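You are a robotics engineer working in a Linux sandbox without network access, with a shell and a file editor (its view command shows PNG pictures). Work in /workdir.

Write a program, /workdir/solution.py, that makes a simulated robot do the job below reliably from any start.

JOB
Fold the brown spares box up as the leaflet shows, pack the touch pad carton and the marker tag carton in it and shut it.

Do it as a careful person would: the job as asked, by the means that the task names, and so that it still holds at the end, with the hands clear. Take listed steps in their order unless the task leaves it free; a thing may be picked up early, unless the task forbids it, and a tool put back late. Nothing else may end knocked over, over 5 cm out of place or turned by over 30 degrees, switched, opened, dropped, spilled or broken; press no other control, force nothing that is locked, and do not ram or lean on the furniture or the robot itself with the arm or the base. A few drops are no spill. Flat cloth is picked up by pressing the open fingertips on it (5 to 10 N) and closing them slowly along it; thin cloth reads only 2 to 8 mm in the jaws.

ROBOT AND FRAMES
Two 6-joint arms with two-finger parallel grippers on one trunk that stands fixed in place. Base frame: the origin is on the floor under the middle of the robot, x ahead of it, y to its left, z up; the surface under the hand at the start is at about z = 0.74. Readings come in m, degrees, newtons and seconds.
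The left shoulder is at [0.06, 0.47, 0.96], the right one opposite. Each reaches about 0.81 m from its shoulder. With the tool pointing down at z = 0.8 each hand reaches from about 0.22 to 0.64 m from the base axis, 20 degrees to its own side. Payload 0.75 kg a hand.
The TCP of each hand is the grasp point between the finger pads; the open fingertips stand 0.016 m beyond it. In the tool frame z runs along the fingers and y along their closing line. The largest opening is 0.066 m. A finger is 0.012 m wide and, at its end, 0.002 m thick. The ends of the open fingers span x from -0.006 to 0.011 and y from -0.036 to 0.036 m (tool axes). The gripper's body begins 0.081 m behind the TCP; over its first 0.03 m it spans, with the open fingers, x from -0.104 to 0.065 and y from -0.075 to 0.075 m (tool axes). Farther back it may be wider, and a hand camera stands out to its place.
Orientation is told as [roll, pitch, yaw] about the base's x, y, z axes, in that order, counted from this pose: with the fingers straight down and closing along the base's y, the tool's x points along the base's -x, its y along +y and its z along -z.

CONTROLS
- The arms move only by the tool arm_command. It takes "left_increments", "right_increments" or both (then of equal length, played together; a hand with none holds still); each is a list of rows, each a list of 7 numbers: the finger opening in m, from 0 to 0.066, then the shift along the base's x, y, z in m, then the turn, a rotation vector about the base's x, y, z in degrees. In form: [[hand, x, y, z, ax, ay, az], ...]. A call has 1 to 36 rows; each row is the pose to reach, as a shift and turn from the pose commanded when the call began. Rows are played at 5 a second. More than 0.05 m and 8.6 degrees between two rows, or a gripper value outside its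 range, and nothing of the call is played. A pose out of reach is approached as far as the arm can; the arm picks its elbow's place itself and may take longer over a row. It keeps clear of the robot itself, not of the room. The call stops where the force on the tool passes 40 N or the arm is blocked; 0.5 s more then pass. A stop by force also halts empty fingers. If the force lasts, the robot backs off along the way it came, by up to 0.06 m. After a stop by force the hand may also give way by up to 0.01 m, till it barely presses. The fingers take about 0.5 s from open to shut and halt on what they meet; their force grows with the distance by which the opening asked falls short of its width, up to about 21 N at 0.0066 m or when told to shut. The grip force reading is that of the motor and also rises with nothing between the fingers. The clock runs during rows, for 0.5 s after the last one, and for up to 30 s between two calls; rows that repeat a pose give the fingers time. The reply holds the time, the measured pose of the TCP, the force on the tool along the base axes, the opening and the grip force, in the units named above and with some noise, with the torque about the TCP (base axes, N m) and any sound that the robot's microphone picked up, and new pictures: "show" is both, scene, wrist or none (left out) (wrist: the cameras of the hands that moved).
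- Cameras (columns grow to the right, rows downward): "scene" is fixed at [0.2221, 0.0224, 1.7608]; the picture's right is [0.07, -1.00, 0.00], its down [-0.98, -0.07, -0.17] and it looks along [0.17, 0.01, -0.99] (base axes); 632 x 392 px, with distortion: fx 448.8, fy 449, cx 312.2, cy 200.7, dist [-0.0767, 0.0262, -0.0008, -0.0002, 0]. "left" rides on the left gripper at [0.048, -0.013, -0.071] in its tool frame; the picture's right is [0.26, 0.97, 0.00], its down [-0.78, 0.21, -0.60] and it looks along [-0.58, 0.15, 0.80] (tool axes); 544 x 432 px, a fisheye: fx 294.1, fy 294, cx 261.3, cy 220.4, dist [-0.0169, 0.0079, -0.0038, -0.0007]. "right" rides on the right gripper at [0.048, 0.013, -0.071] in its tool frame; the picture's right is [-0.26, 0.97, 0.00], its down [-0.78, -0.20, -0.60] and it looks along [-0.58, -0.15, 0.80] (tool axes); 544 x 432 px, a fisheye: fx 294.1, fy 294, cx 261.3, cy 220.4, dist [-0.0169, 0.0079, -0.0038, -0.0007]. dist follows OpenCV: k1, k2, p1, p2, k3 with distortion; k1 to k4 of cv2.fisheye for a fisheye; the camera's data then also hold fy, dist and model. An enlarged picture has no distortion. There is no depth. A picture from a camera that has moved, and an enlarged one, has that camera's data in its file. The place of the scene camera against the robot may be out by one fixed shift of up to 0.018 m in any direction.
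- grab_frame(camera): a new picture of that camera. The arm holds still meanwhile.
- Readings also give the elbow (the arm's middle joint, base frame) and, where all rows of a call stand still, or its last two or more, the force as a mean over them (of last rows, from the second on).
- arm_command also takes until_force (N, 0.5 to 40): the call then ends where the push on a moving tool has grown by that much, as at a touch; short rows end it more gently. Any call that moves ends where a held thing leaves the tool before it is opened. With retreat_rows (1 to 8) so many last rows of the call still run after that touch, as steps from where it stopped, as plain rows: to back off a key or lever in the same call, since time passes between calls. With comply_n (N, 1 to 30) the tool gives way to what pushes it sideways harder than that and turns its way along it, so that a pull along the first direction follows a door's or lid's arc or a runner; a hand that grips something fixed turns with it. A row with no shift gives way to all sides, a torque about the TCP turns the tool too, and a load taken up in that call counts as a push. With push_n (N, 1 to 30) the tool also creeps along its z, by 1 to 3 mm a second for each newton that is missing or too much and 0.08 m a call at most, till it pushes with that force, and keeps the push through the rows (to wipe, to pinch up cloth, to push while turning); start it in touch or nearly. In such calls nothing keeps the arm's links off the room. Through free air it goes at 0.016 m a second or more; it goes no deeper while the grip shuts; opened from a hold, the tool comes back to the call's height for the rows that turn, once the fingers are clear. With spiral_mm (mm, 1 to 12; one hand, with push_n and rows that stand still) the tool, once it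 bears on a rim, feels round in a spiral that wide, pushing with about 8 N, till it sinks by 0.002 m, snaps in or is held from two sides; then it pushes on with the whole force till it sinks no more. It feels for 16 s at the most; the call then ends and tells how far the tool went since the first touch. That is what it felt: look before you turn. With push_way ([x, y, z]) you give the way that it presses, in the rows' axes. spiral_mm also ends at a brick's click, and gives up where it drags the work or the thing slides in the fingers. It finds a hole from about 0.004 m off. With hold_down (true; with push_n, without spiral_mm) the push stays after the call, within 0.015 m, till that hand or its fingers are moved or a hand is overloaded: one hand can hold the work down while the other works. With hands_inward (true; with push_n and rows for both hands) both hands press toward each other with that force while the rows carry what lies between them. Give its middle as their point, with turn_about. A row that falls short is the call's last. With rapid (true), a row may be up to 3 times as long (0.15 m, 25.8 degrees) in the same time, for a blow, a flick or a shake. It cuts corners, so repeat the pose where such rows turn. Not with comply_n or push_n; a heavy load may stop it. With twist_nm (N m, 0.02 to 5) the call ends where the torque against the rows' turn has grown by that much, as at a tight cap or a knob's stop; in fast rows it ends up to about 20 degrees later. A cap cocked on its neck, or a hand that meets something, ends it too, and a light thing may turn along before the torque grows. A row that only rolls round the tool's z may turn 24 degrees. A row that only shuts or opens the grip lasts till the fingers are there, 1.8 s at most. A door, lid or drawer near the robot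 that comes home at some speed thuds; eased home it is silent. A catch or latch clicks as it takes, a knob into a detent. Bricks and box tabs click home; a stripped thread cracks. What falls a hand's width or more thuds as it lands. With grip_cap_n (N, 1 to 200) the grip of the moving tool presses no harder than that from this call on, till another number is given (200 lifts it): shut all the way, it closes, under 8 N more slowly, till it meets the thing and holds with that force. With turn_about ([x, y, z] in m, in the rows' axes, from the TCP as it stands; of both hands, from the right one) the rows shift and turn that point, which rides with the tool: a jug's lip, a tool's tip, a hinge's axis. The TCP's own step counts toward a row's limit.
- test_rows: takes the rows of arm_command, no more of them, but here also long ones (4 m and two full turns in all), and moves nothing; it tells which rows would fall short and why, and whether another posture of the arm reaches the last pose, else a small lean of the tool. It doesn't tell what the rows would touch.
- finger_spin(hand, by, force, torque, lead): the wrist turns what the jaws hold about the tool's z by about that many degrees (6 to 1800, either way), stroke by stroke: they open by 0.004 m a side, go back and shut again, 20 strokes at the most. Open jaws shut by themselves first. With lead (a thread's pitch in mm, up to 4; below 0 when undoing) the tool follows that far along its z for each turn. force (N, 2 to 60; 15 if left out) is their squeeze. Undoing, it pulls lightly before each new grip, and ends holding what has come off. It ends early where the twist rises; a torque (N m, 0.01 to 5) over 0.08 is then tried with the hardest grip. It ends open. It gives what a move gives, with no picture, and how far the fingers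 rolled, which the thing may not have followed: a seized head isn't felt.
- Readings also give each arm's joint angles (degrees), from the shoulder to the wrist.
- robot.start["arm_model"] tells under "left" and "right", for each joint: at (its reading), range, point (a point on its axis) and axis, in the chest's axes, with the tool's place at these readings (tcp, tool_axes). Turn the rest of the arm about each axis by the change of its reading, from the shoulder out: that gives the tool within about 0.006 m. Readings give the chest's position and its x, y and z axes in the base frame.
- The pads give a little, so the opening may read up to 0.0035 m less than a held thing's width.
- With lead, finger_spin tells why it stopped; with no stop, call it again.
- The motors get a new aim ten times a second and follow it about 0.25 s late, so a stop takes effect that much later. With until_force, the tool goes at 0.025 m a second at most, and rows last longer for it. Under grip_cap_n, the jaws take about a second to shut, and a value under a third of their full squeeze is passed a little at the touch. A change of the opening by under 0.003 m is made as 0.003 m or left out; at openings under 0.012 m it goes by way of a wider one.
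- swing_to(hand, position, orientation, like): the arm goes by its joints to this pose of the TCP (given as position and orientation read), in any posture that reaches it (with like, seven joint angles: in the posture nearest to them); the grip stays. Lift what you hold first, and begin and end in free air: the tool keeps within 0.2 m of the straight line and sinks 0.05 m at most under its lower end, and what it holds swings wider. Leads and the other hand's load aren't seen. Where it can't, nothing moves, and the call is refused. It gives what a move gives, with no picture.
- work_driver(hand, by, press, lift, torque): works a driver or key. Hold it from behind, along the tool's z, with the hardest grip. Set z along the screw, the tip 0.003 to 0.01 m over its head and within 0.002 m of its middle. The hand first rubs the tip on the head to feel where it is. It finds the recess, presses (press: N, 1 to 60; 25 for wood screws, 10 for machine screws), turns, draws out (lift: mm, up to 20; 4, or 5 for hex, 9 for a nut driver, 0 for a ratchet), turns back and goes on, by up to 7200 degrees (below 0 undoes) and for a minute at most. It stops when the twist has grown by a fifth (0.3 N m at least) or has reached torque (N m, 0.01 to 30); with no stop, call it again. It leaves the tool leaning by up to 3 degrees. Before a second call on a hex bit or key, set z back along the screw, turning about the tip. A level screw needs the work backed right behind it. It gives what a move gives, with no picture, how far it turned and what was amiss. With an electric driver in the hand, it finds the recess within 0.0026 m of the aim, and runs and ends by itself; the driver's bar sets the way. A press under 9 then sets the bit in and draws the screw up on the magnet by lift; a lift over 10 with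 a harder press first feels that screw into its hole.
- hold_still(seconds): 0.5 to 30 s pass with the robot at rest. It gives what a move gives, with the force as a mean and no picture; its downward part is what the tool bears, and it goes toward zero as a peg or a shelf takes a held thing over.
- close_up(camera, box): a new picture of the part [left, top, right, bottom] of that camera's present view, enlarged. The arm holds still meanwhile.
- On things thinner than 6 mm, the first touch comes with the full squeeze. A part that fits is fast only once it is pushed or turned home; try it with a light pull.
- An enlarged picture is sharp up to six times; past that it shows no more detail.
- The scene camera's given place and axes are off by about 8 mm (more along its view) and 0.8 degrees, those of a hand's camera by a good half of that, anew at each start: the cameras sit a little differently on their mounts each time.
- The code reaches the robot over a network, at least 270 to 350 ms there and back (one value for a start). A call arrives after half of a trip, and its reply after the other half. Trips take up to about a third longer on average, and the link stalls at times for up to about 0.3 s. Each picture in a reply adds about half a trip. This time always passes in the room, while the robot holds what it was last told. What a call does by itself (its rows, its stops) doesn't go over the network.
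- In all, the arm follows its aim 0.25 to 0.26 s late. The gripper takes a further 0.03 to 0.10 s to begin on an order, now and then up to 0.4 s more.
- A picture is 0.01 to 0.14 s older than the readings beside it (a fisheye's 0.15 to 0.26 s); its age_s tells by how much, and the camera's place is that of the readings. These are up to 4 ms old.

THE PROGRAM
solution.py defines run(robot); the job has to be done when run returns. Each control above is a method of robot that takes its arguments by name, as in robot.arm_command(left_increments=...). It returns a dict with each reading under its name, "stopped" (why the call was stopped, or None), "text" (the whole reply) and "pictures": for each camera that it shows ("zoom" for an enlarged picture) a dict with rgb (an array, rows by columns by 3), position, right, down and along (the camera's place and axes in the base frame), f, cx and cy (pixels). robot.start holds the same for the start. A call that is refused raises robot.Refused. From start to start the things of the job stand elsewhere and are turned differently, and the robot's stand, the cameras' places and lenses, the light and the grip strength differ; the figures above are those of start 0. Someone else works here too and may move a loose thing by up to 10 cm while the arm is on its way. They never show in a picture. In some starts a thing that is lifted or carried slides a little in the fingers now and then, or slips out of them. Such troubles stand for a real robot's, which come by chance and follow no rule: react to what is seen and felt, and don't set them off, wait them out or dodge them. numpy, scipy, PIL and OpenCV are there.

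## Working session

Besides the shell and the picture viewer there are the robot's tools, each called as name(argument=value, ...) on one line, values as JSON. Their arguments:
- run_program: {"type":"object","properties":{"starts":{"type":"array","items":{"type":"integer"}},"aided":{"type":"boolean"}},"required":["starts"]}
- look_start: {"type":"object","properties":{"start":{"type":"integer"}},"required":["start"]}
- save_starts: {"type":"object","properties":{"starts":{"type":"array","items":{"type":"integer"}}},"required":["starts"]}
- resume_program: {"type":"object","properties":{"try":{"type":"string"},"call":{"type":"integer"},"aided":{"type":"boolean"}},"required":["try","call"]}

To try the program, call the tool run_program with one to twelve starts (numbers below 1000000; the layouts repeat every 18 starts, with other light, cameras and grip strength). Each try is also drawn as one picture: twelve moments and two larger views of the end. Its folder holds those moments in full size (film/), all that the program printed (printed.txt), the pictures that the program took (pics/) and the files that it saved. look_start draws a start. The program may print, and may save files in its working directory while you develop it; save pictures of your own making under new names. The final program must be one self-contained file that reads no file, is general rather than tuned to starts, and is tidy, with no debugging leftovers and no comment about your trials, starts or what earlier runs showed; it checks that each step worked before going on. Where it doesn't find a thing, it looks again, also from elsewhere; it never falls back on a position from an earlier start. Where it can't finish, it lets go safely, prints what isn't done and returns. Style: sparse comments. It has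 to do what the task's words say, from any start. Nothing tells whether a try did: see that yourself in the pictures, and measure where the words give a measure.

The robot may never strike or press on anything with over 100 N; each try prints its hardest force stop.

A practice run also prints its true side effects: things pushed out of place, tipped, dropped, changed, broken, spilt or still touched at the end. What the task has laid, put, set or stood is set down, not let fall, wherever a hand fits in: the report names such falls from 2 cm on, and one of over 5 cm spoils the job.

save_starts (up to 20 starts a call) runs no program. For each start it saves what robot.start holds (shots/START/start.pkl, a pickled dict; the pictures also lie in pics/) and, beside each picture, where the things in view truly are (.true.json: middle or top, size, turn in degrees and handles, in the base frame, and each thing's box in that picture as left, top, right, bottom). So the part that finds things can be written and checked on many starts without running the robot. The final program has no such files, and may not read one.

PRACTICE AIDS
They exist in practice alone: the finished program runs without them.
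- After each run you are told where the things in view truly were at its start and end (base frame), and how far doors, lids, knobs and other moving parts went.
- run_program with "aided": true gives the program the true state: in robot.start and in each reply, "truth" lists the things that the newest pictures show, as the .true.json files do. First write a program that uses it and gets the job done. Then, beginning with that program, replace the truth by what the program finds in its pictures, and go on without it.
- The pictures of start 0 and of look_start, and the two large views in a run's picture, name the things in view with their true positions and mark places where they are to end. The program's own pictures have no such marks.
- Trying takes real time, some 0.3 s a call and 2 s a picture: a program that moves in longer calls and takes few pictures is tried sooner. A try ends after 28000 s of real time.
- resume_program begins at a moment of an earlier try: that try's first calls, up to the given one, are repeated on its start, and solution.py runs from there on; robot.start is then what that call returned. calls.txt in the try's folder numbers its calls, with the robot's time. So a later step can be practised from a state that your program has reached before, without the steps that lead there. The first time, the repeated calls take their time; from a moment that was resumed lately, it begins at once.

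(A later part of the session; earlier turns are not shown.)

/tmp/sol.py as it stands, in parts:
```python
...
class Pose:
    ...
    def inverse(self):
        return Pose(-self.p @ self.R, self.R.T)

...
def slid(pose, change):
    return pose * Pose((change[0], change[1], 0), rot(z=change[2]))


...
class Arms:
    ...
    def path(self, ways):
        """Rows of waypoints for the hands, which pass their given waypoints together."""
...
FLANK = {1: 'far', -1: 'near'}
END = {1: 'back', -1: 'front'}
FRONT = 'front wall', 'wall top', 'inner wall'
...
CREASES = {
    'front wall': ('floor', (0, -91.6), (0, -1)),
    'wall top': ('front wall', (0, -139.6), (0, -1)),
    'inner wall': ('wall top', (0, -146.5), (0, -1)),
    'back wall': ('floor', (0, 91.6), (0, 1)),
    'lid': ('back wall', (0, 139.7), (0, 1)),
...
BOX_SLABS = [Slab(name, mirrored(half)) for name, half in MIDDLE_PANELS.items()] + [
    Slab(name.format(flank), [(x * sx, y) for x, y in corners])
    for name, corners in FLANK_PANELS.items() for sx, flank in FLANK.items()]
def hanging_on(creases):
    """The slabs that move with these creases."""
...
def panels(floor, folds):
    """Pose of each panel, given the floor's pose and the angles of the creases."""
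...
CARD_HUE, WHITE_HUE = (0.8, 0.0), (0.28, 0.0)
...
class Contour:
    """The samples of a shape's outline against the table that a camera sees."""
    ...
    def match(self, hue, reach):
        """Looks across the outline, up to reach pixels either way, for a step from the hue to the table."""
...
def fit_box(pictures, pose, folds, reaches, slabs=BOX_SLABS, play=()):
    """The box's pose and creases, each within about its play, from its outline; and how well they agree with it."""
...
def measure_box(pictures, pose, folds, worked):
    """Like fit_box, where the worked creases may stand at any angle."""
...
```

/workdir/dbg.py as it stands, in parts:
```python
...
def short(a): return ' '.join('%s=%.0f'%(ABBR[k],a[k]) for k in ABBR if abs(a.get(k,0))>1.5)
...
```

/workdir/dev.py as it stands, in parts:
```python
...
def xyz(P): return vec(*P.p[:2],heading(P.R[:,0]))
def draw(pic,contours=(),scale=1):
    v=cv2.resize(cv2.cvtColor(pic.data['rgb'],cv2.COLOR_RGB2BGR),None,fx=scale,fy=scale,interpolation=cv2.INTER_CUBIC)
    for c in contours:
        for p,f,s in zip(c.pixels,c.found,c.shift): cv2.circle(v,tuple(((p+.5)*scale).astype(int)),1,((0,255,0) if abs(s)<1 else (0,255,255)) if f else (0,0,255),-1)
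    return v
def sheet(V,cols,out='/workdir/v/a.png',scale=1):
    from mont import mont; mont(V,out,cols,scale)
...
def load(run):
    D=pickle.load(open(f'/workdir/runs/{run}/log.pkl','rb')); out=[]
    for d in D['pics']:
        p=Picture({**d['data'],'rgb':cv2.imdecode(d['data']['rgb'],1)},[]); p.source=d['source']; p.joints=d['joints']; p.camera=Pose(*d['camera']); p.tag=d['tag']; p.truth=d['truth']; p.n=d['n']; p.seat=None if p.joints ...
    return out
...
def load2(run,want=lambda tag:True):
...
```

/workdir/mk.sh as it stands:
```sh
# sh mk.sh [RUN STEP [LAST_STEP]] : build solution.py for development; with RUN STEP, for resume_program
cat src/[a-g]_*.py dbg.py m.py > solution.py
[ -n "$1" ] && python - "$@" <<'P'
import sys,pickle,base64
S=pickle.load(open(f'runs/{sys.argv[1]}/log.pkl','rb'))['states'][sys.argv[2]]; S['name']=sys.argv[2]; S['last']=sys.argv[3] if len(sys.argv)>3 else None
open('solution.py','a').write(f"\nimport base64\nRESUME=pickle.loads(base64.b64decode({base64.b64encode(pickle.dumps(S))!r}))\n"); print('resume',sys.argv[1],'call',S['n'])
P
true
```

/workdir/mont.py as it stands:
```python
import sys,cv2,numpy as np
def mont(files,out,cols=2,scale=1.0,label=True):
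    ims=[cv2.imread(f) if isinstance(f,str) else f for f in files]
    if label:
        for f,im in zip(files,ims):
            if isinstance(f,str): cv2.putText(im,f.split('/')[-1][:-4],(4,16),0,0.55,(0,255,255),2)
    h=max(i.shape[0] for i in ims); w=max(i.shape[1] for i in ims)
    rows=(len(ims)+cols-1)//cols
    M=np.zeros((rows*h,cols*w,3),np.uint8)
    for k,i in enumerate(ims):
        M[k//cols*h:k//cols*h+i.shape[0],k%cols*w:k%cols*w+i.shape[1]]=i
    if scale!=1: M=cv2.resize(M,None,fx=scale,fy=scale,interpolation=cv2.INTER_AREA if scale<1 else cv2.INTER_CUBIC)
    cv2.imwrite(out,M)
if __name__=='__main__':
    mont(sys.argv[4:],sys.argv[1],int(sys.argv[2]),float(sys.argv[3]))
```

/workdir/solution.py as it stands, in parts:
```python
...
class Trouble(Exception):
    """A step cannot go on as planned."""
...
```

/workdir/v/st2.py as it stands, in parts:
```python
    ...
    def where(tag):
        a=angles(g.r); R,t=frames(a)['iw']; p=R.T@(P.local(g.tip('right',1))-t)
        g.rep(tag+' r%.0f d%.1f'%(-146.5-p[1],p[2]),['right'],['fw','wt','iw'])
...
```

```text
truly, parts that move: brown spares box left side turns from 90 (shut) to 0 (open) degrees: 0 at the start, 0 to 0.2 on the way, 0.2 at the end; brown spares box left front ear turns from 90 (shut) to 0 (open) degrees: -0 at the start, -0 to -0 on the way, 0 at the end; brown spares box left back ear turns from 90 (shut) to 0 (open) degrees: 0 at the start, 0 to 0.1 on the way, 0 at the end; brown spares box inner wall turns from 90 (shut) to 0 (open) degrees: 0 at the start, 0 to 0 on the way, -0 at the end; brown spares box front wall turns from 90 (shut) to 0 (open) degrees: -0 at the start, -0 to 0.1 on the way, 0.1 at the end; brown spares box back wall turns from 90 (shut) to 0 (open) degrees: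 -0 at the start, -0 to 0.2 on the way, -0 at the end; brown spares box wall top turns from 90 (shut) to 0 (open) degrees: -0 at the start, -0 to -0 on the way, -0 at the end; brown spares box left lid wing turns from 90 (shut) to 0 (open) degrees: 0 at the start, 0 to 0.2 on the way, 0.2 at the end
Stopping, since the box does not look as it should. Not done: folding the far side, folding the near side, folding the far back ear, folding the far front ear, folding the near back ear, folding the near front ear, locking the front wall, folding the back wall, folding the far wing, folding the near wing, folding the flap, packing the cartons, shutting the lid.

start 206: the program ran to its end; ended at 765 s after 180 calls; force stops 0; side effects: none; picture: runs/081_start206/film.png
truly, at the start (base frame, m): brown spares box middle [0.314, 0.04, 0.741], turned 1.0 degrees; touch pad carton middle [0.368, -0.255, 0.749], turned -76.0 degrees; brown spares box inside top [0.314, 0.041, 0.743], turned 1.0 degrees; marker tag carton middle [0.571, -0.255, 0.749], turned 141.0 degrees; tennis ball middle [0.37, -0.425, 0.777], turned -100.0 degrees; brown spares box inner wall middle [0.316, -0.131, 0.741], turned to 0.0 degrees (shut 90.0, open 0.0); brown spares box back wall middle [0.312, 0.155, 0.741], turned to -0.0 degrees (shut 90.0, open 0.0); brown spares box right side middle [0.424, 0.041, 0.741], turned to 0.0 degrees (shut 90.0, open 0.0); brown spares box wall top middle [0.315, -0.104, 0.741], turned to -0.0 degrees (shut 90.0, open 0.0); small black dish middle [0.37, -0.425, 0.75], turned -100.0 degrees; brown spares box right back ear middle [0.422, 0.156, 0.741], turned to 0.0 degrees (shut 90.0, open 0.0); brown spares box right front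 ear middle [0.426, -0.076, 0.741], turned to -0.0 degrees (shut 90.0, open 0.0); brown spares box front wall middle [0.315, -0.076, 0.741], turned to -0.0 degrees (shut 90.0, open 0.0); brown spares box left side middle [0.203, 0.038, 0.741], turned to 0.0 degrees (shut 90.0, open 0.0); brown spares box left back ear middle [0.202, 0.153, 0.741], turned to 0.0 degrees (shut 90.0, open 0.0); brown spares box lid middle [0.311, 0.266, 0.741], turned to 0.0 degrees (shut 90.0, open 0.0)
truly, at the end (base frame, m): brown spares box middle [0.403, 0.042, 0.741], turned 0.0 degrees; brown spares box wall top middle [0.403, -0.047, 0.79], turned to 82.9 degrees (shut 90.0, open 0.0); brown spares box front wall middle [0.403, -0.05, 0.766], turned to 89.5 degrees (shut 90.0, open 0.0); brown spares box lid flap middle [0.403, -0.039, 0.77], turned to 86.2 degrees (shut 90.0, open 0.0); brown spares box inner wall middle [0.403, -0.044, 0.767], turned to 97.5 degrees (shut 90.0, open 0.0); tennis ball middle [0.37, -0.425, 0.777], turned -100.0 degrees; small black dish middle [0.37, -0.425, 0.75], turned -100.0 degrees; brown spares box lid middle [0.403, 0.049, 0.79], turned to 92.1 degrees (shut 90.0, open 0.0); brown spares box left lid wing middle [0.321, 0.045, 0.771], turned to 90.1 degrees (shut 90.0, open 0.0); brown spares box left side middle [0.316, 0.042, 0.766], turned to 89.5 degrees (shut 90.0, open 0.0); brown spares box right lid wing middle [0.485, 0.045, 0.771], turned to 91.6 degrees (shut 90.0, open 0.0); brown spares box right side middle [0.49, 0.042, 0.766], turned to 89.1 degrees (shut 90.0, open 0.0); brown spares box back wall middle [0.403, 0.134, 0.766], turned to 87.7 degrees (shut 90.0, open 0.0)
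truly, parts that move: brown spares box inner wall turns from 90 (shut) to 0 (open) degrees: 0 at the start, 0 to 112.6 on the way, 97.5 at the end; brown spares box back wall turns from 90 (shut) to 0 (open) degrees: -0 at the start, -2.3 to 91.1 on the way, 87.7 at the end; brown spares box right side turns from 90 (shut) to 0 (open) degrees: 0 at the start, 0 to 145.5 on the way, 89.1 at the end; brown spares box wall top turns from 90 (shut) to 0 (open) degrees: -0 at the start, -0 to 98.2 on the way, 82.9 at the end; brown spares box right back ear turns from 90 (shut) to 0 (open) degrees: 0 at the start, -25.8 to 158.1 on the way, 92.1 at the end; brown spares box right front ear turns from 90 (shut) to 0 (open) degrees: -0 at the start, -25.8 to 154.3 on the way, 89.6 at the end; brown spares box front wall turns from 90 (shut) to 0 (open) degrees: -0 at the start, -0 to 90.6 on the way, 89.5 at the end; brown spares box left side turns from 90 (shut) to 0 (open) degrees: 0 at the start, 0 to 150 on the way, 89.5 at the end
The box is folded, packed and shut.

start 207: the program ran to its end; ended at 744 s after 180 calls; force stops 0; side effects: none; picture: runs/081_start207/film.png
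truly, at the start (base frame, m): brown spares box middle [0.418, -0.004, 0.741], turned 13.0 degrees; touch pad carton middle [0.392, -0.257, 0.749], turned -103.0 degrees; brown spares box inside top [0.418, -0.002, 0.743], turned 13.0 degrees; marker tag carton middle [0.531, -0.261, 0.749], turned 109.0 degrees; brown spares box back wall middle [0.392, 0.109, 0.741], turned to -0.0 degrees (shut 90.0, open 0.0); brown spares box left back ear middle [0.285, 0.084, 0.741], turned to 0.0 degrees (shut 90.0, open 0.0); brown spares box left side middle [0.31, -0.028, 0.741], turned to 0.0 degrees (shut 90.0, open 0.0); tennis ball middle [0.458, -0.449, 0.777], turned -122.0 degrees; brown spares box inner wall middle [0.455, -0.17, 0.741], turned to 0.0 degrees (shut 90.0, open 0.0); brown spares box left front ear middle [0.336, -0.143, 0.741], turned to -0.0 degrees (shut 90.0, open 0.0); brown spares box lid middle [0.368, 0.217, 0.741], turned to 0.0 degrees (shut 90.0, open 0.0); brown spares box wall top middle [0.45, -0.143, 0.741], turned to -0.0 degrees (shut 90.0, open 0.0); brown spares box left lid wing middle [0.269, 0.198, 0.741], turned to 0.0 degrees (shut 90.0, open 0.0); brown spares box right back ear middle [0.5, 0.133, 0.741], turned to 0.0 degrees (shut 90.0, open 0.0); brown spares box front wall middle [0.443, -0.117, 0.741], turned to -0.0 degrees (shut 90.0, open 0.0); brown spares box right side middle [0.526, 0.021, 0.741], turned to 0.0 degrees (shut 90.0, open 0.0)
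truly, at the end (base frame, m): brown spares box middle [0.407, 0.031, 0.741], turned 1.0 degrees; brown spares box wall top middle [0.409, -0.057, 0.79], turned to 81.5 degrees (shut 90.0, open 0.0); brown spares box front wall middle [0.409, -0.061, 0.766], turned to 89.5 degrees (shut 90.0, open 0.0); brown spares box inner wall middle [0.409, -0.054, 0.767], turned to 97.5 degrees (shut 90.0, open 0.0); brown spares box lid flap middle [0.409, -0.049, 0.77], turned to 87.1 degrees (shut 90.0, open 0.0); brown spares box lid middle [0.407, 0.038, 0.79], turned to 92.5 degrees (shut 90.0, open 0.0); brown spares box left lid wing middle [0.326, 0.033, 0.771], turned to 91.6 degrees (shut 90.0, open 0.0); tennis ball middle [0.458, -0.449, 0.777], turned -122.0 degrees; brown spares box left side middle [0.32, 0.029, 0.766], turned to 89.2 degrees (shut 90.0, open 0.0); small black dish middle [0.458, -0.449, 0.75], turned -122.0 degrees; brown spares box right side middle [0.494, 0.033, 0.766], turned to 89.2 degrees (shut 90.0, open 0.0); brown spares box back wall middle [0.405, 0.124, 0.766], turned to 87.4 degrees (shut 90.0, open 0.0)
truly, parts that move: brown spares box back wall turns from 90 (shut) to 0 (open) degrees: -0 at the start, -2.3 to 90.6 on the way, 87.4 at the end; brown spares box left back ear turns from 90 (shut) to 0 (open) degrees: 0 at the start, -38.8 to 155.3 on the way, 89.6 at the end; brown spares box left side turns from 90 (shut) to 0 (open) degrees: 0 at the start, 0 to 149.4 on the way, 89.2 at the end; brown spares box inner wall turns from 90 (shut) to 0 (open) degrees: 0 at the start, 0 to 108.5 on the way, 97.5 at the end; brown spares box left front ear turns from 90 (shut) to 0 (open) degrees: -0 at the start, -38.9 to 153.4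 on the way, 89.6 at the end; brown spares box lid turns from 90 (shut) to 0 (open) degrees: 0 at the start, -5.1 to 92.5 on the way, 92.5 at the end; brown spares box wall top turns from 90 (shut) to 0 (open) degrees: -0 at the start, -0 to 98 on the way, 81.5 at the end; brown spares box left lid wing turns from 90 (shut) to 0 (open) degrees: 0 at the start, 0 to 153.6 on the way, 91.6 at the end
The box is folded, packed and shut.

start 208: the program ran to its end; ended at 767 s after 186 calls; force stops 0; side effects: none; picture: runs/081_start208/film.png
truly, at the start (base frame, m): brown spares box middle [0.469, 0.052, 0.741], turned -16.0 degrees; touch pad carton middle [0.338, -0.239, 0.749], turned 84.0 degrees; brown spares box inside top [0.47, 0.054, 0.743], turned -16.0 degrees; marker tag carton middle [0.617, -0.281, 0.749], turned -177.0 degrees; brown spares box left side middle [0.362, 0.082, 0.741], turned to 0.0 degrees (shut 90.0, open 0.0); brown spares box left front ear middle [0.331, -0.031, 0.741], turned to -0.0 degrees (shut 90.0, open 0.0); brown spares box left back ear middle [0.394, 0.193, 0.741], turned to 0.0 degrees (shut 90.0, open 0.0); tennis ball middle [0.333, -0.346, 0.777], turned -83.0 degrees; brown spares box front wall middle [0.438, -0.059, 0.741], turned to -0.0 degrees (shut 90.0, open 0.0); brown spares box back wall middle [0.5, 0.164, 0.741], turned to -0.0 degrees (shut 90.0, open 0.0); brown spares box wall top middle [0.431, -0.086, 0.741], turned to -0.0 degrees (shut 90.0, open 0.0); small black dish middle [0.333, -0.346, 0.75], turned -83.0 degrees; brown spares box inner wall middle [0.423, -0.112, 0.741], turned to 0.0 degrees (shut 90.0, open 0.0); brown spares box left lid wing middle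 [0.434, 0.3, 0.741], turned to 0.0 degrees (shut 90.0, open 0.0); brown spares box right side middle [0.576, 0.022, 0.741], turned to 0.0 degrees (shut 90.0, open 0.0); brown spares box lid middle [0.53, 0.27, 0.741], turned to 0.0 degrees (shut 90.0, open 0.0)
truly, at the end (base frame, m): brown spares box inside top [0.404, 0.045, 0.743], turned 1.0 degrees; tennis ball middle [0.333, -0.346, 0.777], turned -83.0 degrees; brown spares box wall top middle [0.406, -0.045, 0.79], turned to 82.7 degrees (shut 90.0, open 0.0); brown spares box front wall middle [0.406, -0.049, 0.766], turned to 89.5 degrees (shut 90.0, open 0.0); small black dish middle [0.333, -0.346, 0.75], turned -83.0 degrees; brown spares box lid flap middle [0.406, -0.037, 0.77], turned to 86.3 degrees (shut 90.0, open 0.0); brown spares box inner wall middle [0.406, -0.042, 0.767], turned to 97.4 degrees (shut 90.0, open 0.0); brown spares box lid middle [0.404, 0.05, 0.79], turned to 92.3 degrees (shut 90.0, open 0.0); brown spares box left lid wing middle [0.322, 0.046, 0.771], turned to 90.1 degrees (shut 90.0, open 0.0); brown spares box left side middle [0.318, 0.042, 0.766], turned to 89.2 degrees (shut 90.0, open 0.0); brown spares box right lid wing middle [0.486, 0.048, 0.771], turned to 90.6 degrees (shut 90.0, open 0.0); brown spares box right side middle [0.491, 0.045, 0.766], turned to 89.2 degrees (shut 90.0, open 0.0); brown spares box back wall middle [0.403, 0.136, 0.766], turned to 87.5 degrees (shut 90.0, open 0.0)
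truly, parts that move: brown spares box left side turns from 90 (shut) to 0 (open) degrees: 0 at the start, 0 to 149.9 on the way, 89.2 at the end; brown spares box left front ear turns from 90 (shut) to 0 (open) degrees: -0 at the start, -40.6 to 153.5 on the way, 89.6 at the end; brown spares box left back ear turns from 90 (shut) to 0 (open) degrees: 0 at the start, -40.6 to 160.1 on the way, 89.4 at the end; brown spares box front wall turns from 90 (shut) to 0 (open) degrees: -0 at the start, -0 to 90.6 on the way, 89.5 at the end; brown spares box back wall turns from 90 (shut) to 0 (open) degrees: -0 at the start, -2.4 to 90.6 on the way, 87.5 at the end; brown spares box wall top turns from 90 (shut) to 0 (open) degrees: -0 at the start, -0 to 98.2 on the way, 82.7 at the end; brown spares box inner wall turns from 90 (shut) to 0 (open) degrees: 0 at the start, 0 to 111 on the way, 97.4 at the end; brown spares box left lid wing turns from 90 (shut) to 0 (open) degrees: 0 at the start, -0.1 to 151.3 on the way, 90.1 at the end
The box is folded, packed and shut.

start 209: the program ran to its end; ended at 758 s after 183 calls; force stops 0; side effects: none; picture: runs/081_start209/film.png
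truly, at the start (base frame, m): brown spares box middle [0.439, 0.011, 0.741], turned -11.0 degrees; touch pad carton middle [0.407, -0.317, 0.749], turned 138.0 degrees; brown spares box inside top [0.439, 0.012, 0.743], turned -11.0 degrees; marker tag carton middle [0.516, -0.28, 0.749], turned 10.0 degrees; tennis ball middle [0.555, -0.433, 0.777], turned -86.0 degrees; brown spares box left side middle [0.33, 0.031, 0.741], turned to 0.0 degrees (shut 90.0, open 0.0); small black dish middle [0.555, -0.433, 0.75], turned -86.0 degrees; brown spares box left front ear middle [0.308, -0.084, 0.741], turned to -0.0 degrees (shut 90.0, open 0.0); brown spares box left back ear middle [0.351, 0.144, 0.741], turned to 0.0 degrees (shut 90.0, open 0.0); brown spares box inner wall middle [0.407, -0.156, 0.741], turned to 0.0 degrees (shut 90.0, open 0.0); brown spares box wall top middle [0.412, -0.13, 0.741], turned to -0.0 degrees (shut 90.0, open 0.0); brown spares box front wall middle [0.417, -0.103, 0.741], turned to -0.0 degrees (shut 90.0, open 0.0); brown spares box back wall middle [0.46, 0.125, 0.741], turned to -0.0 degrees (shut 90.0, open 0.0); brown spares box right front ear middle [0.525, -0.125, 0.741], turned to -0.0 degrees (shut 90.0, open 0.0); brown spares box left lid wing middle [0.382, 0.255, 0.741], turned to 0.0 degrees (shut 90.0, open 0.0); brown spares box right side middle [0.547, -0.01, 0.741], turned to 0.0 degrees (shut 90.0, open 0.0)
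truly, at the end (base frame, m): brown spares box middle [0.396, 0.041, 0.741], turned 0.0 degrees; brown spares box wall top middle [0.396, -0.047, 0.79], turned to 82.3 degrees (shut 90.0, open 0.0); brown spares box front wall middle [0.396, -0.051, 0.766], turned to 89.4 degrees (shut 90.0, open 0.0); brown spares box lid flap middle [0.396, -0.039, 0.771], turned to 87.2 degrees (shut 90.0, open 0.0); brown spares box inner wall middle [0.396, -0.043, 0.767], turned to 96.8 degrees (shut 90.0, open 0.0); brown spares box lid middle [0.396, 0.048, 0.79], turned to 92.3 degrees (shut 90.0, open 0.0); brown spares box left lid wing middle [0.314, 0.045, 0.771], turned to 90.7 degrees (shut 90.0, open 0.0); brown spares box left side middle [0.309, 0.041, 0.766], turned to 89.2 degrees (shut 90.0, open 0.0); brown spares box right lid wing middle [0.477, 0.045, 0.771], turned to 92.0 degrees (shut 90.0, open 0.0); brown spares box right side middle [0.483, 0.042, 0.766], turned to 89.2 degrees (shut 90.0, open 0.0); tennis ball middle [0.555, -0.433, 0.777], turned -86.0 degrees; brown spares box back wall middle [0.395, 0.134, 0.766], turned to 87.3 degrees (shut 90.0, open 0.0); small black dish middle [0.555, -0.433, 0.75], turned -86.0 degrees
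truly, parts that move: brown spares box left side turns from 90 (shut) to 0 (open) degrees: 0 at the start, 0 to 154.4 on the way, 89.2 at the end; brown spares box left front ear turns from 90 (shut) to 0 (open) degrees: -0 at the start, -57.4 to 155.8 on the way, 89.6 at the end; brown spares box left back ear turns from 90 (shut) to 0 (open) degrees: 0 at the start, -57.3 to 156.6 on the way, 89.4 at the end; brown spares box inner wall turns from 90 (shut) to 0 (open) degrees: 0 at the start, 0 to 107.7 on the way, 96.8 at the end; brown spares box wall top turns from 90 (shut) to 0 (open) degrees: -0 at the start, -0 to 97.5 on the way, 82.3 at the end; brown spares box front wall turns from 90 (shut) to 0 (open) degrees: -0 at the start, -0 to 90.6 on the way, 89.4 at the end; brown spares box back wall turns from 90 (shut) to 0 (open) degrees: -0 at the start, -2.3 to 90.6 on the way, 87.3 at the end; brown spares box right front ear turns from 90 (shut) to 0 (open) degrees: -0 at the start, -29.3 to 158.1 on the way, 89.6 at the end
The box is folded, packed and shut.
```

```bash
cd /workdir; cp solution.py old/solution_081.py; cut -c1-60 runs/081_start205/calls.txt | sed -n 12,40p | tr '\n' ';'; ls runs/081_start205/pics | grep png | tr '\n' ' '
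```

```text
12 34.5 s arm_command;13 38.0 s arm_command;14 59.1 s arm_command;15 64.2 s arm_command;16 73.0 s arm_command;17 75.8 s arm_command;18 76.5 s close_up;19 83.7 s arm_command;20 86.9 s arm_command;21 88.9 s arm_command;22 93.3 s arm_command;23 95.4 s arm_command;24 98.8 s arm_command;25 101.6 s arm_command;26 105.6 s arm_command;27 109.1 s arm_command;28 114.2 s arm_command;29 114.9 s close_up;30 122.2 s arm_command;31 122.5 s grab_frame;32 126.0 s arm_command;33 126.7 s close_up;34 134.4 s arm_command;35 134.7 s grab_frame;36 138.1 s arm_command;37 138.9 s close_up;38 146.3 s arm_command;39 146.6 s grab_frame;40 149.9 s arm_command;000_left.png 000_right.png 000_scene.png 005_scene.png 006_zoom.png 007_left.png 007_right.png 008_left.png 008_right.png 010_left.png 010_right.png 011_left.png 011_right.png 013_left.png 013_right.png 014_left.png 014_right.png 016_left.png 016_right.png 017_left.png 017_right.png 021_left.png 021_right.png 025_left.png 025_right.png 026_zoom.png 027_left.png 027_right.png 041_left.png 041_right.png 042_zoom.png 046_scene.png 047_left.png 047_right.png 048_zoom.png 051_scene.png 052_left.png 052_right.png 053_zoom.png 056_scene.png 
```

```bash
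cd /workdir && rm -f v/a.png && P=runs/081_start205/pics && python mont.py v/a.png 3 0.8 $P/041_left.png $P/041_right.png $P/042_zoom.png $P/046_scene.png $P/047_left.png $P/047_right.png
```

```text
(no output)
```

View /workdir/v/a.png

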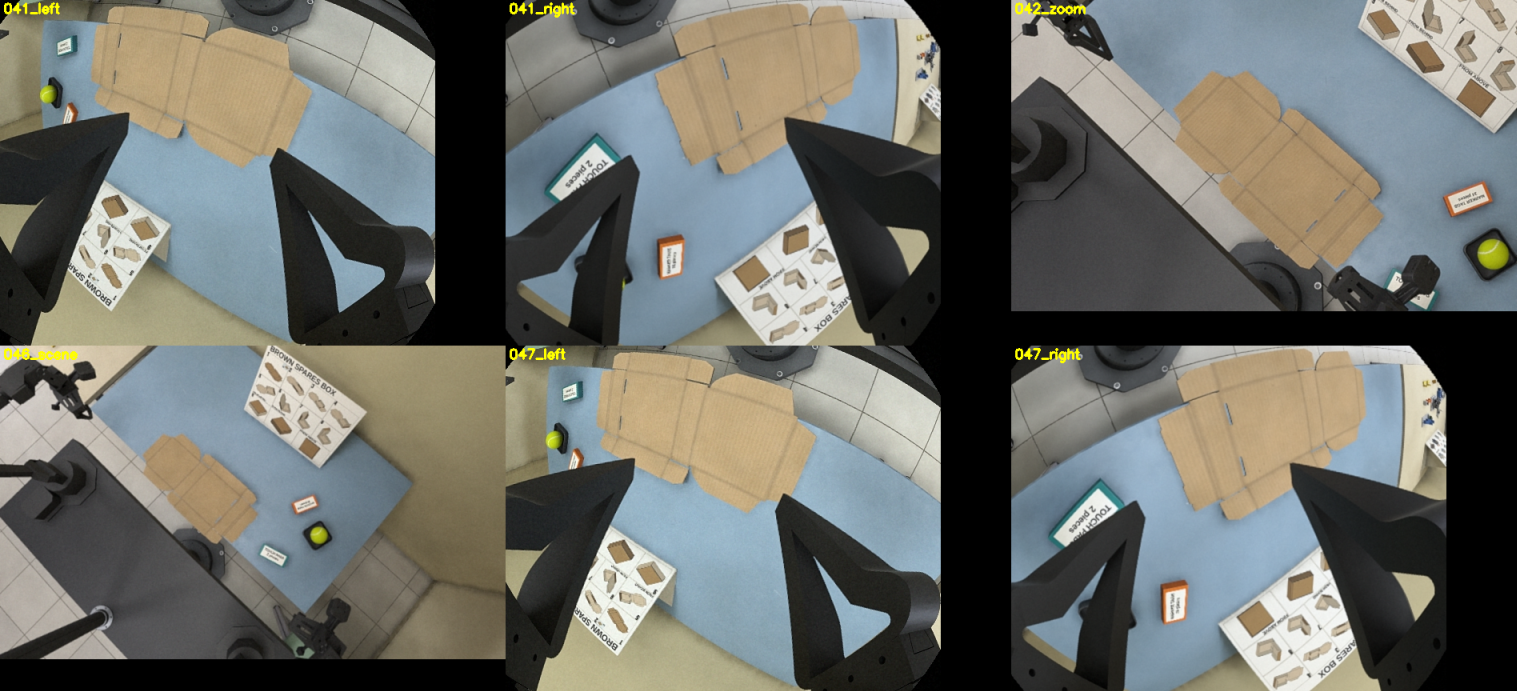

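```bash
cd /workdir && sh mk.sh && cat >> solution.py <<'E'

_carry3=carry_out
def carry_out(j,step):
    if 'near side' in step.name: raise Trouble('enough')
    _carry3(j,step)
E
cat dev.py
```

```text
"offline helpers"
import pickle,json,os,sys,time,glob
for _f in sorted(glob.glob('/workdir/src/[a-g]_*.py')): exec(compile(open(_f).read(),_f,'exec'))
np.set_printoptions(precision=2,suppress=True,linewidth=200)
TRUE={int(k):v for k,v in json.load(open('/workdir/true_pose.json')).items()} if isinstance(json.load(open('/workdir/true_pose.json')),dict) else json.load(open('/workdir/true_pose.json'))
def xyz(P): return vec(*P.p[:2],heading(P.R[:,0]))
def draw(pic,contours=(),scale=1):
    v=cv2.resize(cv2.cvtColor(pic.data['rgb'],cv2.COLOR_RGB2BGR),None,fx=scale,fy=scale,interpolation=cv2.INTER_CUBIC)
    for c in contours:
        for p,f,s in zip(c.pixels,c.found,c.shift): cv2.circle(v,tuple(((p+.5)*scale).astype(int)),1,((0,255,0) if abs(s)<1 else (0,255,255)) if f else (0,0,255),-1)
    return v
def sheet(V,cols,out='/workdir/v/a.png',scale=1):
    from mont import mont; mont(V,out,cols,scale)
exec(open('/workdir/dbg.py').read().split('class Spy')[0])
def load(run):
    D=pickle.load(open(f'/workdir/runs/{run}/log.pkl','rb')); out=[]
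    for d in D['pics']:
        p=Picture({**d['data'],'rgb':cv2.imdecode(d['data']['rgb'],1)},[]); p.source=d['source']; p.joints=d['joints']; p.camera=Pose(*d['camera']); p.tag=d['tag']; p.truth=d['truth']; p.n=d['n']; p.seat=None if p.joints is None else tool_pose(p.source,p.joints).inverse()*p.given; out.append(p)
    return out
class FakeArms: 
    def __init__(s): s.error={h:np.zeros(14) for h in HANDS}
def load2(run,want=lambda tag:True):
    "groups of pictures taken together: dict(tag,pics,true pose,true angles,belief pose,belief folds)"
    D=pickle.load(open(f'/workdir/runs/{run}/log.pkl','rb')); out=[]
    for d in D['pics']:
        if not want(d['tag']): continue
        p=Picture({**d['data'],'rgb':cv2.imdecode(d['data']['rgb'],1)},[]); p.source=d['source']; p.joints=d['joints']; p.camera=Pose(*d['camera']); p.n=d['n']
        if not out or out[-1]['tag']!=d['tag'] or p.source in [q.source for q in out[-1]['pics']] or d['n']-out[-1]['n']>4: out.append(dict(run=run,tag=d['tag'],pics=[]))
        P=true_state(d['truth'])[0]
        out[-1]['pics'].append(p); out[-1].update(n=d['n'],pose=P and Pose(*d['gauge'])*P,angles=d['angles'],box=Pose(*d['belief'][0]),folds=d['belief'][1],truth=d['truth'],gauge=Pose(*d['gauge']))
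    return out
def wire(pic,pose,folds,scale=1,colour=(0,255,0),v=None):
    if v is None: v=cv2.resize(cv2.cvtColor(pic.data['rgb'],cv2.COLOR_RGB2BGR),None,fx=scale,fy=scale,interpolation=cv2.INTER_CUBIC)
    P=panels(pose,folds); X=np.vstack([P[s.part].world(s.points) for s in BOX_SLABS]); X=X[render(BOX_SLABS,P,pic.camera.p,X)[0]>0.998]
    for p in pic.project(X): cv2.circle(v,tuple(((p+.5)*scale).astype(int)),0,colour,-1)
    return v
def crop(p,pose,folds,slabs=None,size=400,over=None):
    P=panels(pose,folds); X=p.project(outline(slabs or BOX_SLABS,P)); H,W=p.table.shape; lo=np.clip(X.min(0)-15,0,(W-20,H-20)).astype(int); hi=np.clip(X.max(0)+15,20,(W,H)).astype(int)
    s=3; v=wire(p,pose,over,s) if over else cv2.resize(cv2.cvtColor(p.data['rgb'],cv2.COLOR_RGB2BGR),None,fx=s,fy=s,interpolation=cv2.INTER_CUBIC)
    v=v[lo[1]*s:hi[1]*s,lo[0]*s:hi[0]*s]; k=size/max(v.shape[:2]); return cv2.resize(v,None,fx=k,fy=k,interpolation=cv2.INTER_AREA)
```

run_program(starts=[205], aided=true)

```text
start 205: the program ran to its end; ended at 157 s after 40 calls; force stops 0; side effects: none; picture: runs/082_start205/film.png
truly, at the start (base frame, m): brown spares box middle [0.479, 0.037, 0.741], turned -5.0 degrees; touch pad carton middle [0.389, -0.313, 0.749], turned -165.0 degrees; brown spares box inside top [0.48, 0.039, 0.743], turned -5.0 degrees; marker tag carton middle [0.63, -0.271, 0.749], turned 64.0 degrees; brown spares box left side middle [0.369, 0.048, 0.741], turned to 0.0 degrees (shut 90.0, open 0.0); brown spares box left front ear middle [0.358, -0.069, 0.741], turned to -0.0 degrees (shut 90.0, open 0.0); brown spares box left back ear middle [0.381, 0.163, 0.741], turned to 0.0 degrees (shut 90.0, open 0.0); brown spares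 box inner wall middle [0.463, -0.132, 0.741], turned to 0.0 degrees (shut 90.0, open 0.0); brown spares box front wall middle [0.468, -0.078, 0.741], turned to -0.0 degrees (shut 90.0, open 0.0); brown spares box back wall middle [0.491, 0.153, 0.741], turned to -0.0 degrees (shut 90.0, open 0.0); brown spares box wall top middle [0.466, -0.105, 0.741], turned to -0.0 degrees (shut 90.0, open 0.0); brown spares box left lid wing middle [0.401, 0.276, 0.741], turned to 0.0 degrees (shut 90.0, open 0.0); tennis ball middle [0.569, -0.391, 0.777], turned -105.0 degrees; small black dish middle [0.569, -0.391, 0.75], turned -105.0 degrees; brown spares box right side middle [0.59, 0.027, 0.741], turned to 0.0 degrees (shut 90.0, open 0.0); brown spares box lid middle [0.501, 0.263, 0.741], turned to 0.0 degrees (shut 90.0, open 0.0)
truly, at the end (base frame, m): brown spares box middle [0.389, 0.034, 0.741], turned 0.0 degrees; touch pad carton middle [0.389, -0.313, 0.749], turned -165.0 degrees; brown spares box inside top [0.389, 0.036, 0.743], turned 0.0 degrees; marker tag carton middle [0.63, -0.271, 0.749], turned 64.0 degrees; brown spares box lid flap middle [0.387, 0.366, 0.742], turned to 0.2 degrees (shut 90.0, open 0.0); brown spares box left lid wing middle [0.287, 0.263, 0.742], turned to 0.2 degrees (shut 90.0, open 0.0); brown spares box lid middle [0.387, 0.26, 0.741], turned to -0.0 degrees (shut 90.0, open 0.0); tennis ball middle [0.569, -0.391, 0.777], turned -105.0 degrees; small black dish middle [0.569, -0.391, 0.75], turned -105.0 degrees; brown spares box right lid wing middle [0.488, 0.264, 0.742], turned to 0.2 degrees (shut 90.0, open 0.0)
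truly, parts that move: brown spares box left side turns from 90 (shut) to 0 (open) degrees: 0 at the start, 0 to 0.3 on the way, 0.2 at the end; brown spares box left front ear turns from 90 (shut) to 0 (open) degrees: -0 at the start, -0 to -0 on the way, 0 at the end; brown spares box left back ear turns from 90 (shut) to 0 (open) degrees: 0 at the start, 0 to 0.3 on the way, 0.3 at the end; brown spares box inner wall turns from 90 (shut) to 0 (open) degrees: 0 at the start, 0 to 0 on the way, 0 at the end; brown spares box front wall turns from 90 (shut) to 0 (open) degrees: -0 at the start, -0 to 0.1 on the way, 0.1 at the end; brown spares box back wall turns from 90 (shut) to 0 (open) degrees: -0 at the start, -0 to 0.2 on the way, -0 at the end; brown spares box wall top turns from 90 (shut) to 0 (open) degrees: -0 at the start, -0 to -0 on the way, 0 at the end; brown spares box left lid wing turns from 90 (shut) to 0 (open) degrees: 0 at the start, 0 to 0.2 on the way, 0.2 at the end
  fit 0.47
  fit 0.49
  fit 0.50
Stopping, since the box does not look as it should. Not done: folding the far side, folding the near side, folding the far back ear, folding the far front ear, folding the near back ear, folding the near front ear, locking the front wall, folding the back wall, folding the far wing, folding the near wing, folding the flap, packing the cartons, shutting the lid.
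tries
10
== move_home #18 [391.3  37.    1.4]
```

```bash
cd /workdir && tail -12 runs/082_start205/trace.txt | cut -c1-170; cat > /tmp/t.py <<'E'
from dev import *
G=load2('082_start205',lambda t:t.startswith('fold_side+1.'))
g=G[0]; print(g['tag'],[p.source for p in g['pics']],xyz(g['pose']),xyz(g['box']),short(g['angles']),short(g['folds']))
w=('far side','far front ear','far back ear')
pose,folds,fit=measure_box(g['pics'],g['box'],dict(g['folds']),w); print(xyz(pose),short(folds),fit)
V=[]
for p in g['pics']:
    c=Contour(p,p.camera,BOX_SLABS,panels(pose,folds)); c.match(CARD_HUE,3); print(p.source,c.found.sum(),c.missed.sum(),len(c.found), p.table.mean())
    V.append(draw(p,[c]))
sheet(V,3)
E
rm -f v/a.png; python /tmp/t.py
```

```text
#26 t111 fold_side+1 [389.1  36.9   1.3] R[100.  -62.1  22.5] o44.0 F[ 4  2 10] Fs=58
#27 t114 fold_side+1 [387.1  36.5   0.9] R[118.6 -58.9 100.4] o62.2 F[ 0 -1 -7] Fs=27
#28 t120 fold_side+1. [386.9  36.4   0.9] L[-61.9 332.2 308.8] o65.9 F[9 0 3] R[ -73.8 -242.1  247. ] o65.9 F[9 5 2] 
#30 t128 fold_side+1. [387.1  36.4   0.9] L[-77.9 464.6 258.6] o65.9 F[ 9 -1  4] R[ -95.5 -533.5  262.7] o65.9 F[ 6 -2  1] 
#31 t128 fold_side+1. [387.1  36.4   0.9] 
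#32 t132 fold_side+1. [387.1  36.5   0.9] L[-64.1 334.3 311.4] o65.9 F[-8  0 -5] R[ -73.2 -238.9  248.9] o65.9 F[-6 -4 -2] 
#34 t141 fold_side+1. [387.1  36.2   0.9] L[-78.7 466.5 260. ] o65.9 F[9 0 3] R[ -93.5 -534.1  261.1] o65.9 F[ 7 -1  2] 
#35 t141 fold_side+1. [387.1  36.2   0.9] 
#36 t144 fold_side+1. [387.1  36.5   0.9] L[-63.5 330.5 310.1] o65.9 F[-7  0 -5] R[ -71.9 -243.7  245. ] o65.9 F[-8 -4 -3] 
#38 t154 fold_side+1. [387.1  36.4   0.9] L[-77.4 465.3 259.9] o65.9 F[8 0 4] R[ -95.5 -532.9  259.1] o65.9 F[ 7 -1  2] 
#39 t154 fold_side+1. [387.1  36.4   0.9] 
#40 t157 fold_side+1. [387.1  36.2   0.9] L[-75.6 466.4 308.2] o65.9 F[ 1  0 -6] R[ -96.  -533.4  309.4] o65.9 F[ 0  1 -6] 
fold_side+1. ['left', 'right', 'scene'] [386.9  36.4   0.9] [391.3  37.    1.4] Fs=27 Fs=25
[404.5  38.5   4.3] Fs=88 FF=25 FB=-2 Fw=-3 0.47275641025641024
left 121 74 267 0.27490553513071897
right 107 83 255 0.2743864038671024
scene 97 126 268 0.3441191305196707
```

View /workdir/v/a.png

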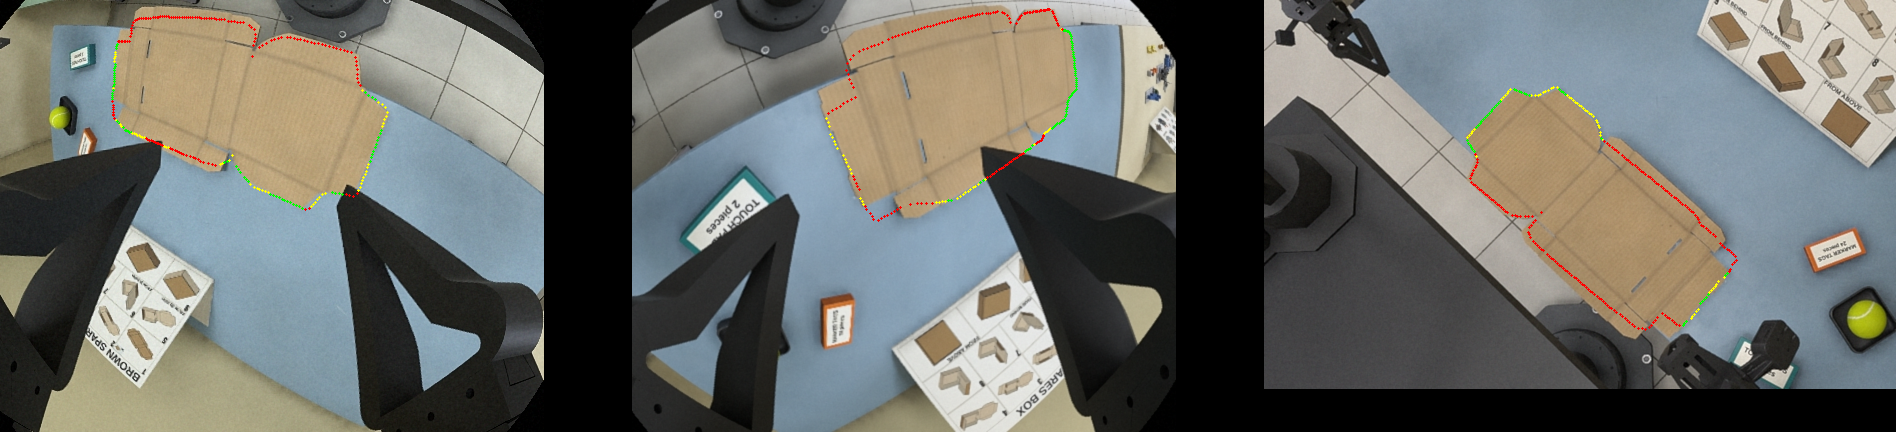

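```bash
cd /workdir; nproc; cat > /tmp/t.py <<'E'
import os; os.environ['OMP_NUM_THREADS']=os.environ['OPENBLAS_NUM_THREADS']='1'
from dev import *
from multiprocessing import Pool
cv2.setNumThreads(1)
def worked(tag):
    m=re.match(r'([a-z_]+)([+-]1)?([+-]1)?\.',tag); n=m[1]; sx=m[2] and FLANK[int(m[2])]
    return {'fold_side':(f'{sx} side',f'{sx} front ear',f'{sx} back ear'),'fold_ear':(f'{sx} {m[3] and END[int(m[3])]} ear',),'fold_front':('front wall','far back ear','near back ear'),'raise_back':('back wall',),
      'fold_wing':(f'{sx} wing','back wall'),'fold_flap':('flap','back wall'),'close_lid':('back wall','flap','far wing','near wing')}.get(n)
def one(run):
    out=[]; rng=np.random.default_rng(1); prev={}
    for g in load2(run,lambda t:t.endswith('.')):
        w=worked(g['tag'])
        if w and len(g['pics'])==3 and g['pose']:
            steady=[s for s in BOX_SLABS if s not in hanging_on(w)]
            for case in ('asis','moved','failed'):
                box=slid(g['box'],rng.normal(size=3)*(7,7,2)) if case=='moved' else g['box']; folds=dict(g['folds'])
                if case=='failed': folds.update({k:prev.get(k,0) for k in CREASES if k in w or (k in FRONT and 'front wall' in w) or (k=='lid' and 'back wall' in w)})
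                r=[]
                for slabs in (BOX_SLABS,steady):
                    P,_,f=fit_box(g['pics'],box,folds,(30,14,6,3),slabs); r+=[abs(xyz(g['pose'].inverse()*P)*(1,1,3)).max(),f]
                out.append((run,g['tag'],g['n'],case,*r))
        prev=dict(g['angles'])
    return out
runs=[os.path.basename(d) for p in ('082','073','080') for d in sorted(glob.glob('runs/%s*'%p))]
with Pool() as p: R=sum(p.map(one,runs,1),[])
pickle.dump(R,open('/tmp/R.pkl','wb'))
for case in ('asis','moved','failed'):
    A=np.array([r[4:] for r in R if r[3]==case]); best=np.where(A[:,1]>A[:,3],A[:,0],A[:,2])
    print(case,len(A),*['%s >4:%d >8:%d max %.0f |'%(n,(e>4).sum(),(e>8).sum(),e.max()) for n,e in (('full',A[:,0]),('steady',A[:,2]),('best',best))])
E
time python /tmp/t.py
```

```text
2
asis 304 full >4:3 >8:3 max 550 | steady >4:7 >8:7 max 550 | best >4:3 >8:3 max 550 |
moved 304 full >4:3 >8:3 max 552 | steady >4:8 >8:8 max 552 | best >4:3 >8:3 max 552 |
failed 304 full >4:5 >8:5 max 550 | steady >4:7 >8:7 max 550 | best >4:4 >8:4 max 550 |
real	5m13.586s
user	10m5.449s
sys	0m1.435s
```

```bash
cd /workdir && python - <<'E'
import pickle,numpy as np
R=pickle.load(open('/tmp/R.pkl','rb'))
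for r in R:
    if max(r[4],r[6])>3 and '115' not in r[0]: print(*r[:4],np.round(r[4:],2))
A=np.array([r[4:] for r in R if r[3]=='asis' and '115' not in r[0]]); print(np.percentile(A,[1,10,50,90,99],axis=0).round(2))
E
```

```text
082_start205 fold_side+1. 29 asis [ 0.33  0.99 36.34  0.42]
082_start205 fold_side+1. 29 moved [ 0.33  0.99 36.36  0.42]
082_start205 fold_side+1. 29 failed [ 0.6   0.99 36.34  0.42]
082_start205 fold_side+1. 32 asis [ 0.16  0.99 36.28  0.47]
082_start205 fold_side+1. 32 moved [ 0.16  0.99 36.27  0.46]
082_start205 fold_side+1. 32 failed [ 0.2   0.99 36.28  0.47]
082_start205 fold_side+1. 36 asis [ 0.11  0.99 36.13  0.46]
082_start205 fold_side+1. 36 moved [ 0.11  0.99 36.12  0.46]
082_start205 fold_side+1. 36 failed [ 0.11  0.99 36.13  0.46]
073_start101 fold_side+1. 48 failed [16.07  0.77  0.28  0.79]
[[0.09 0.88 0.09 0.75]
 [0.21 0.94 0.2  0.78]
 [0.51 0.99 0.47 0.86]
 [1.   0.99 0.84 0.99]
 [1.41 0.99 1.98 0.99]]
```

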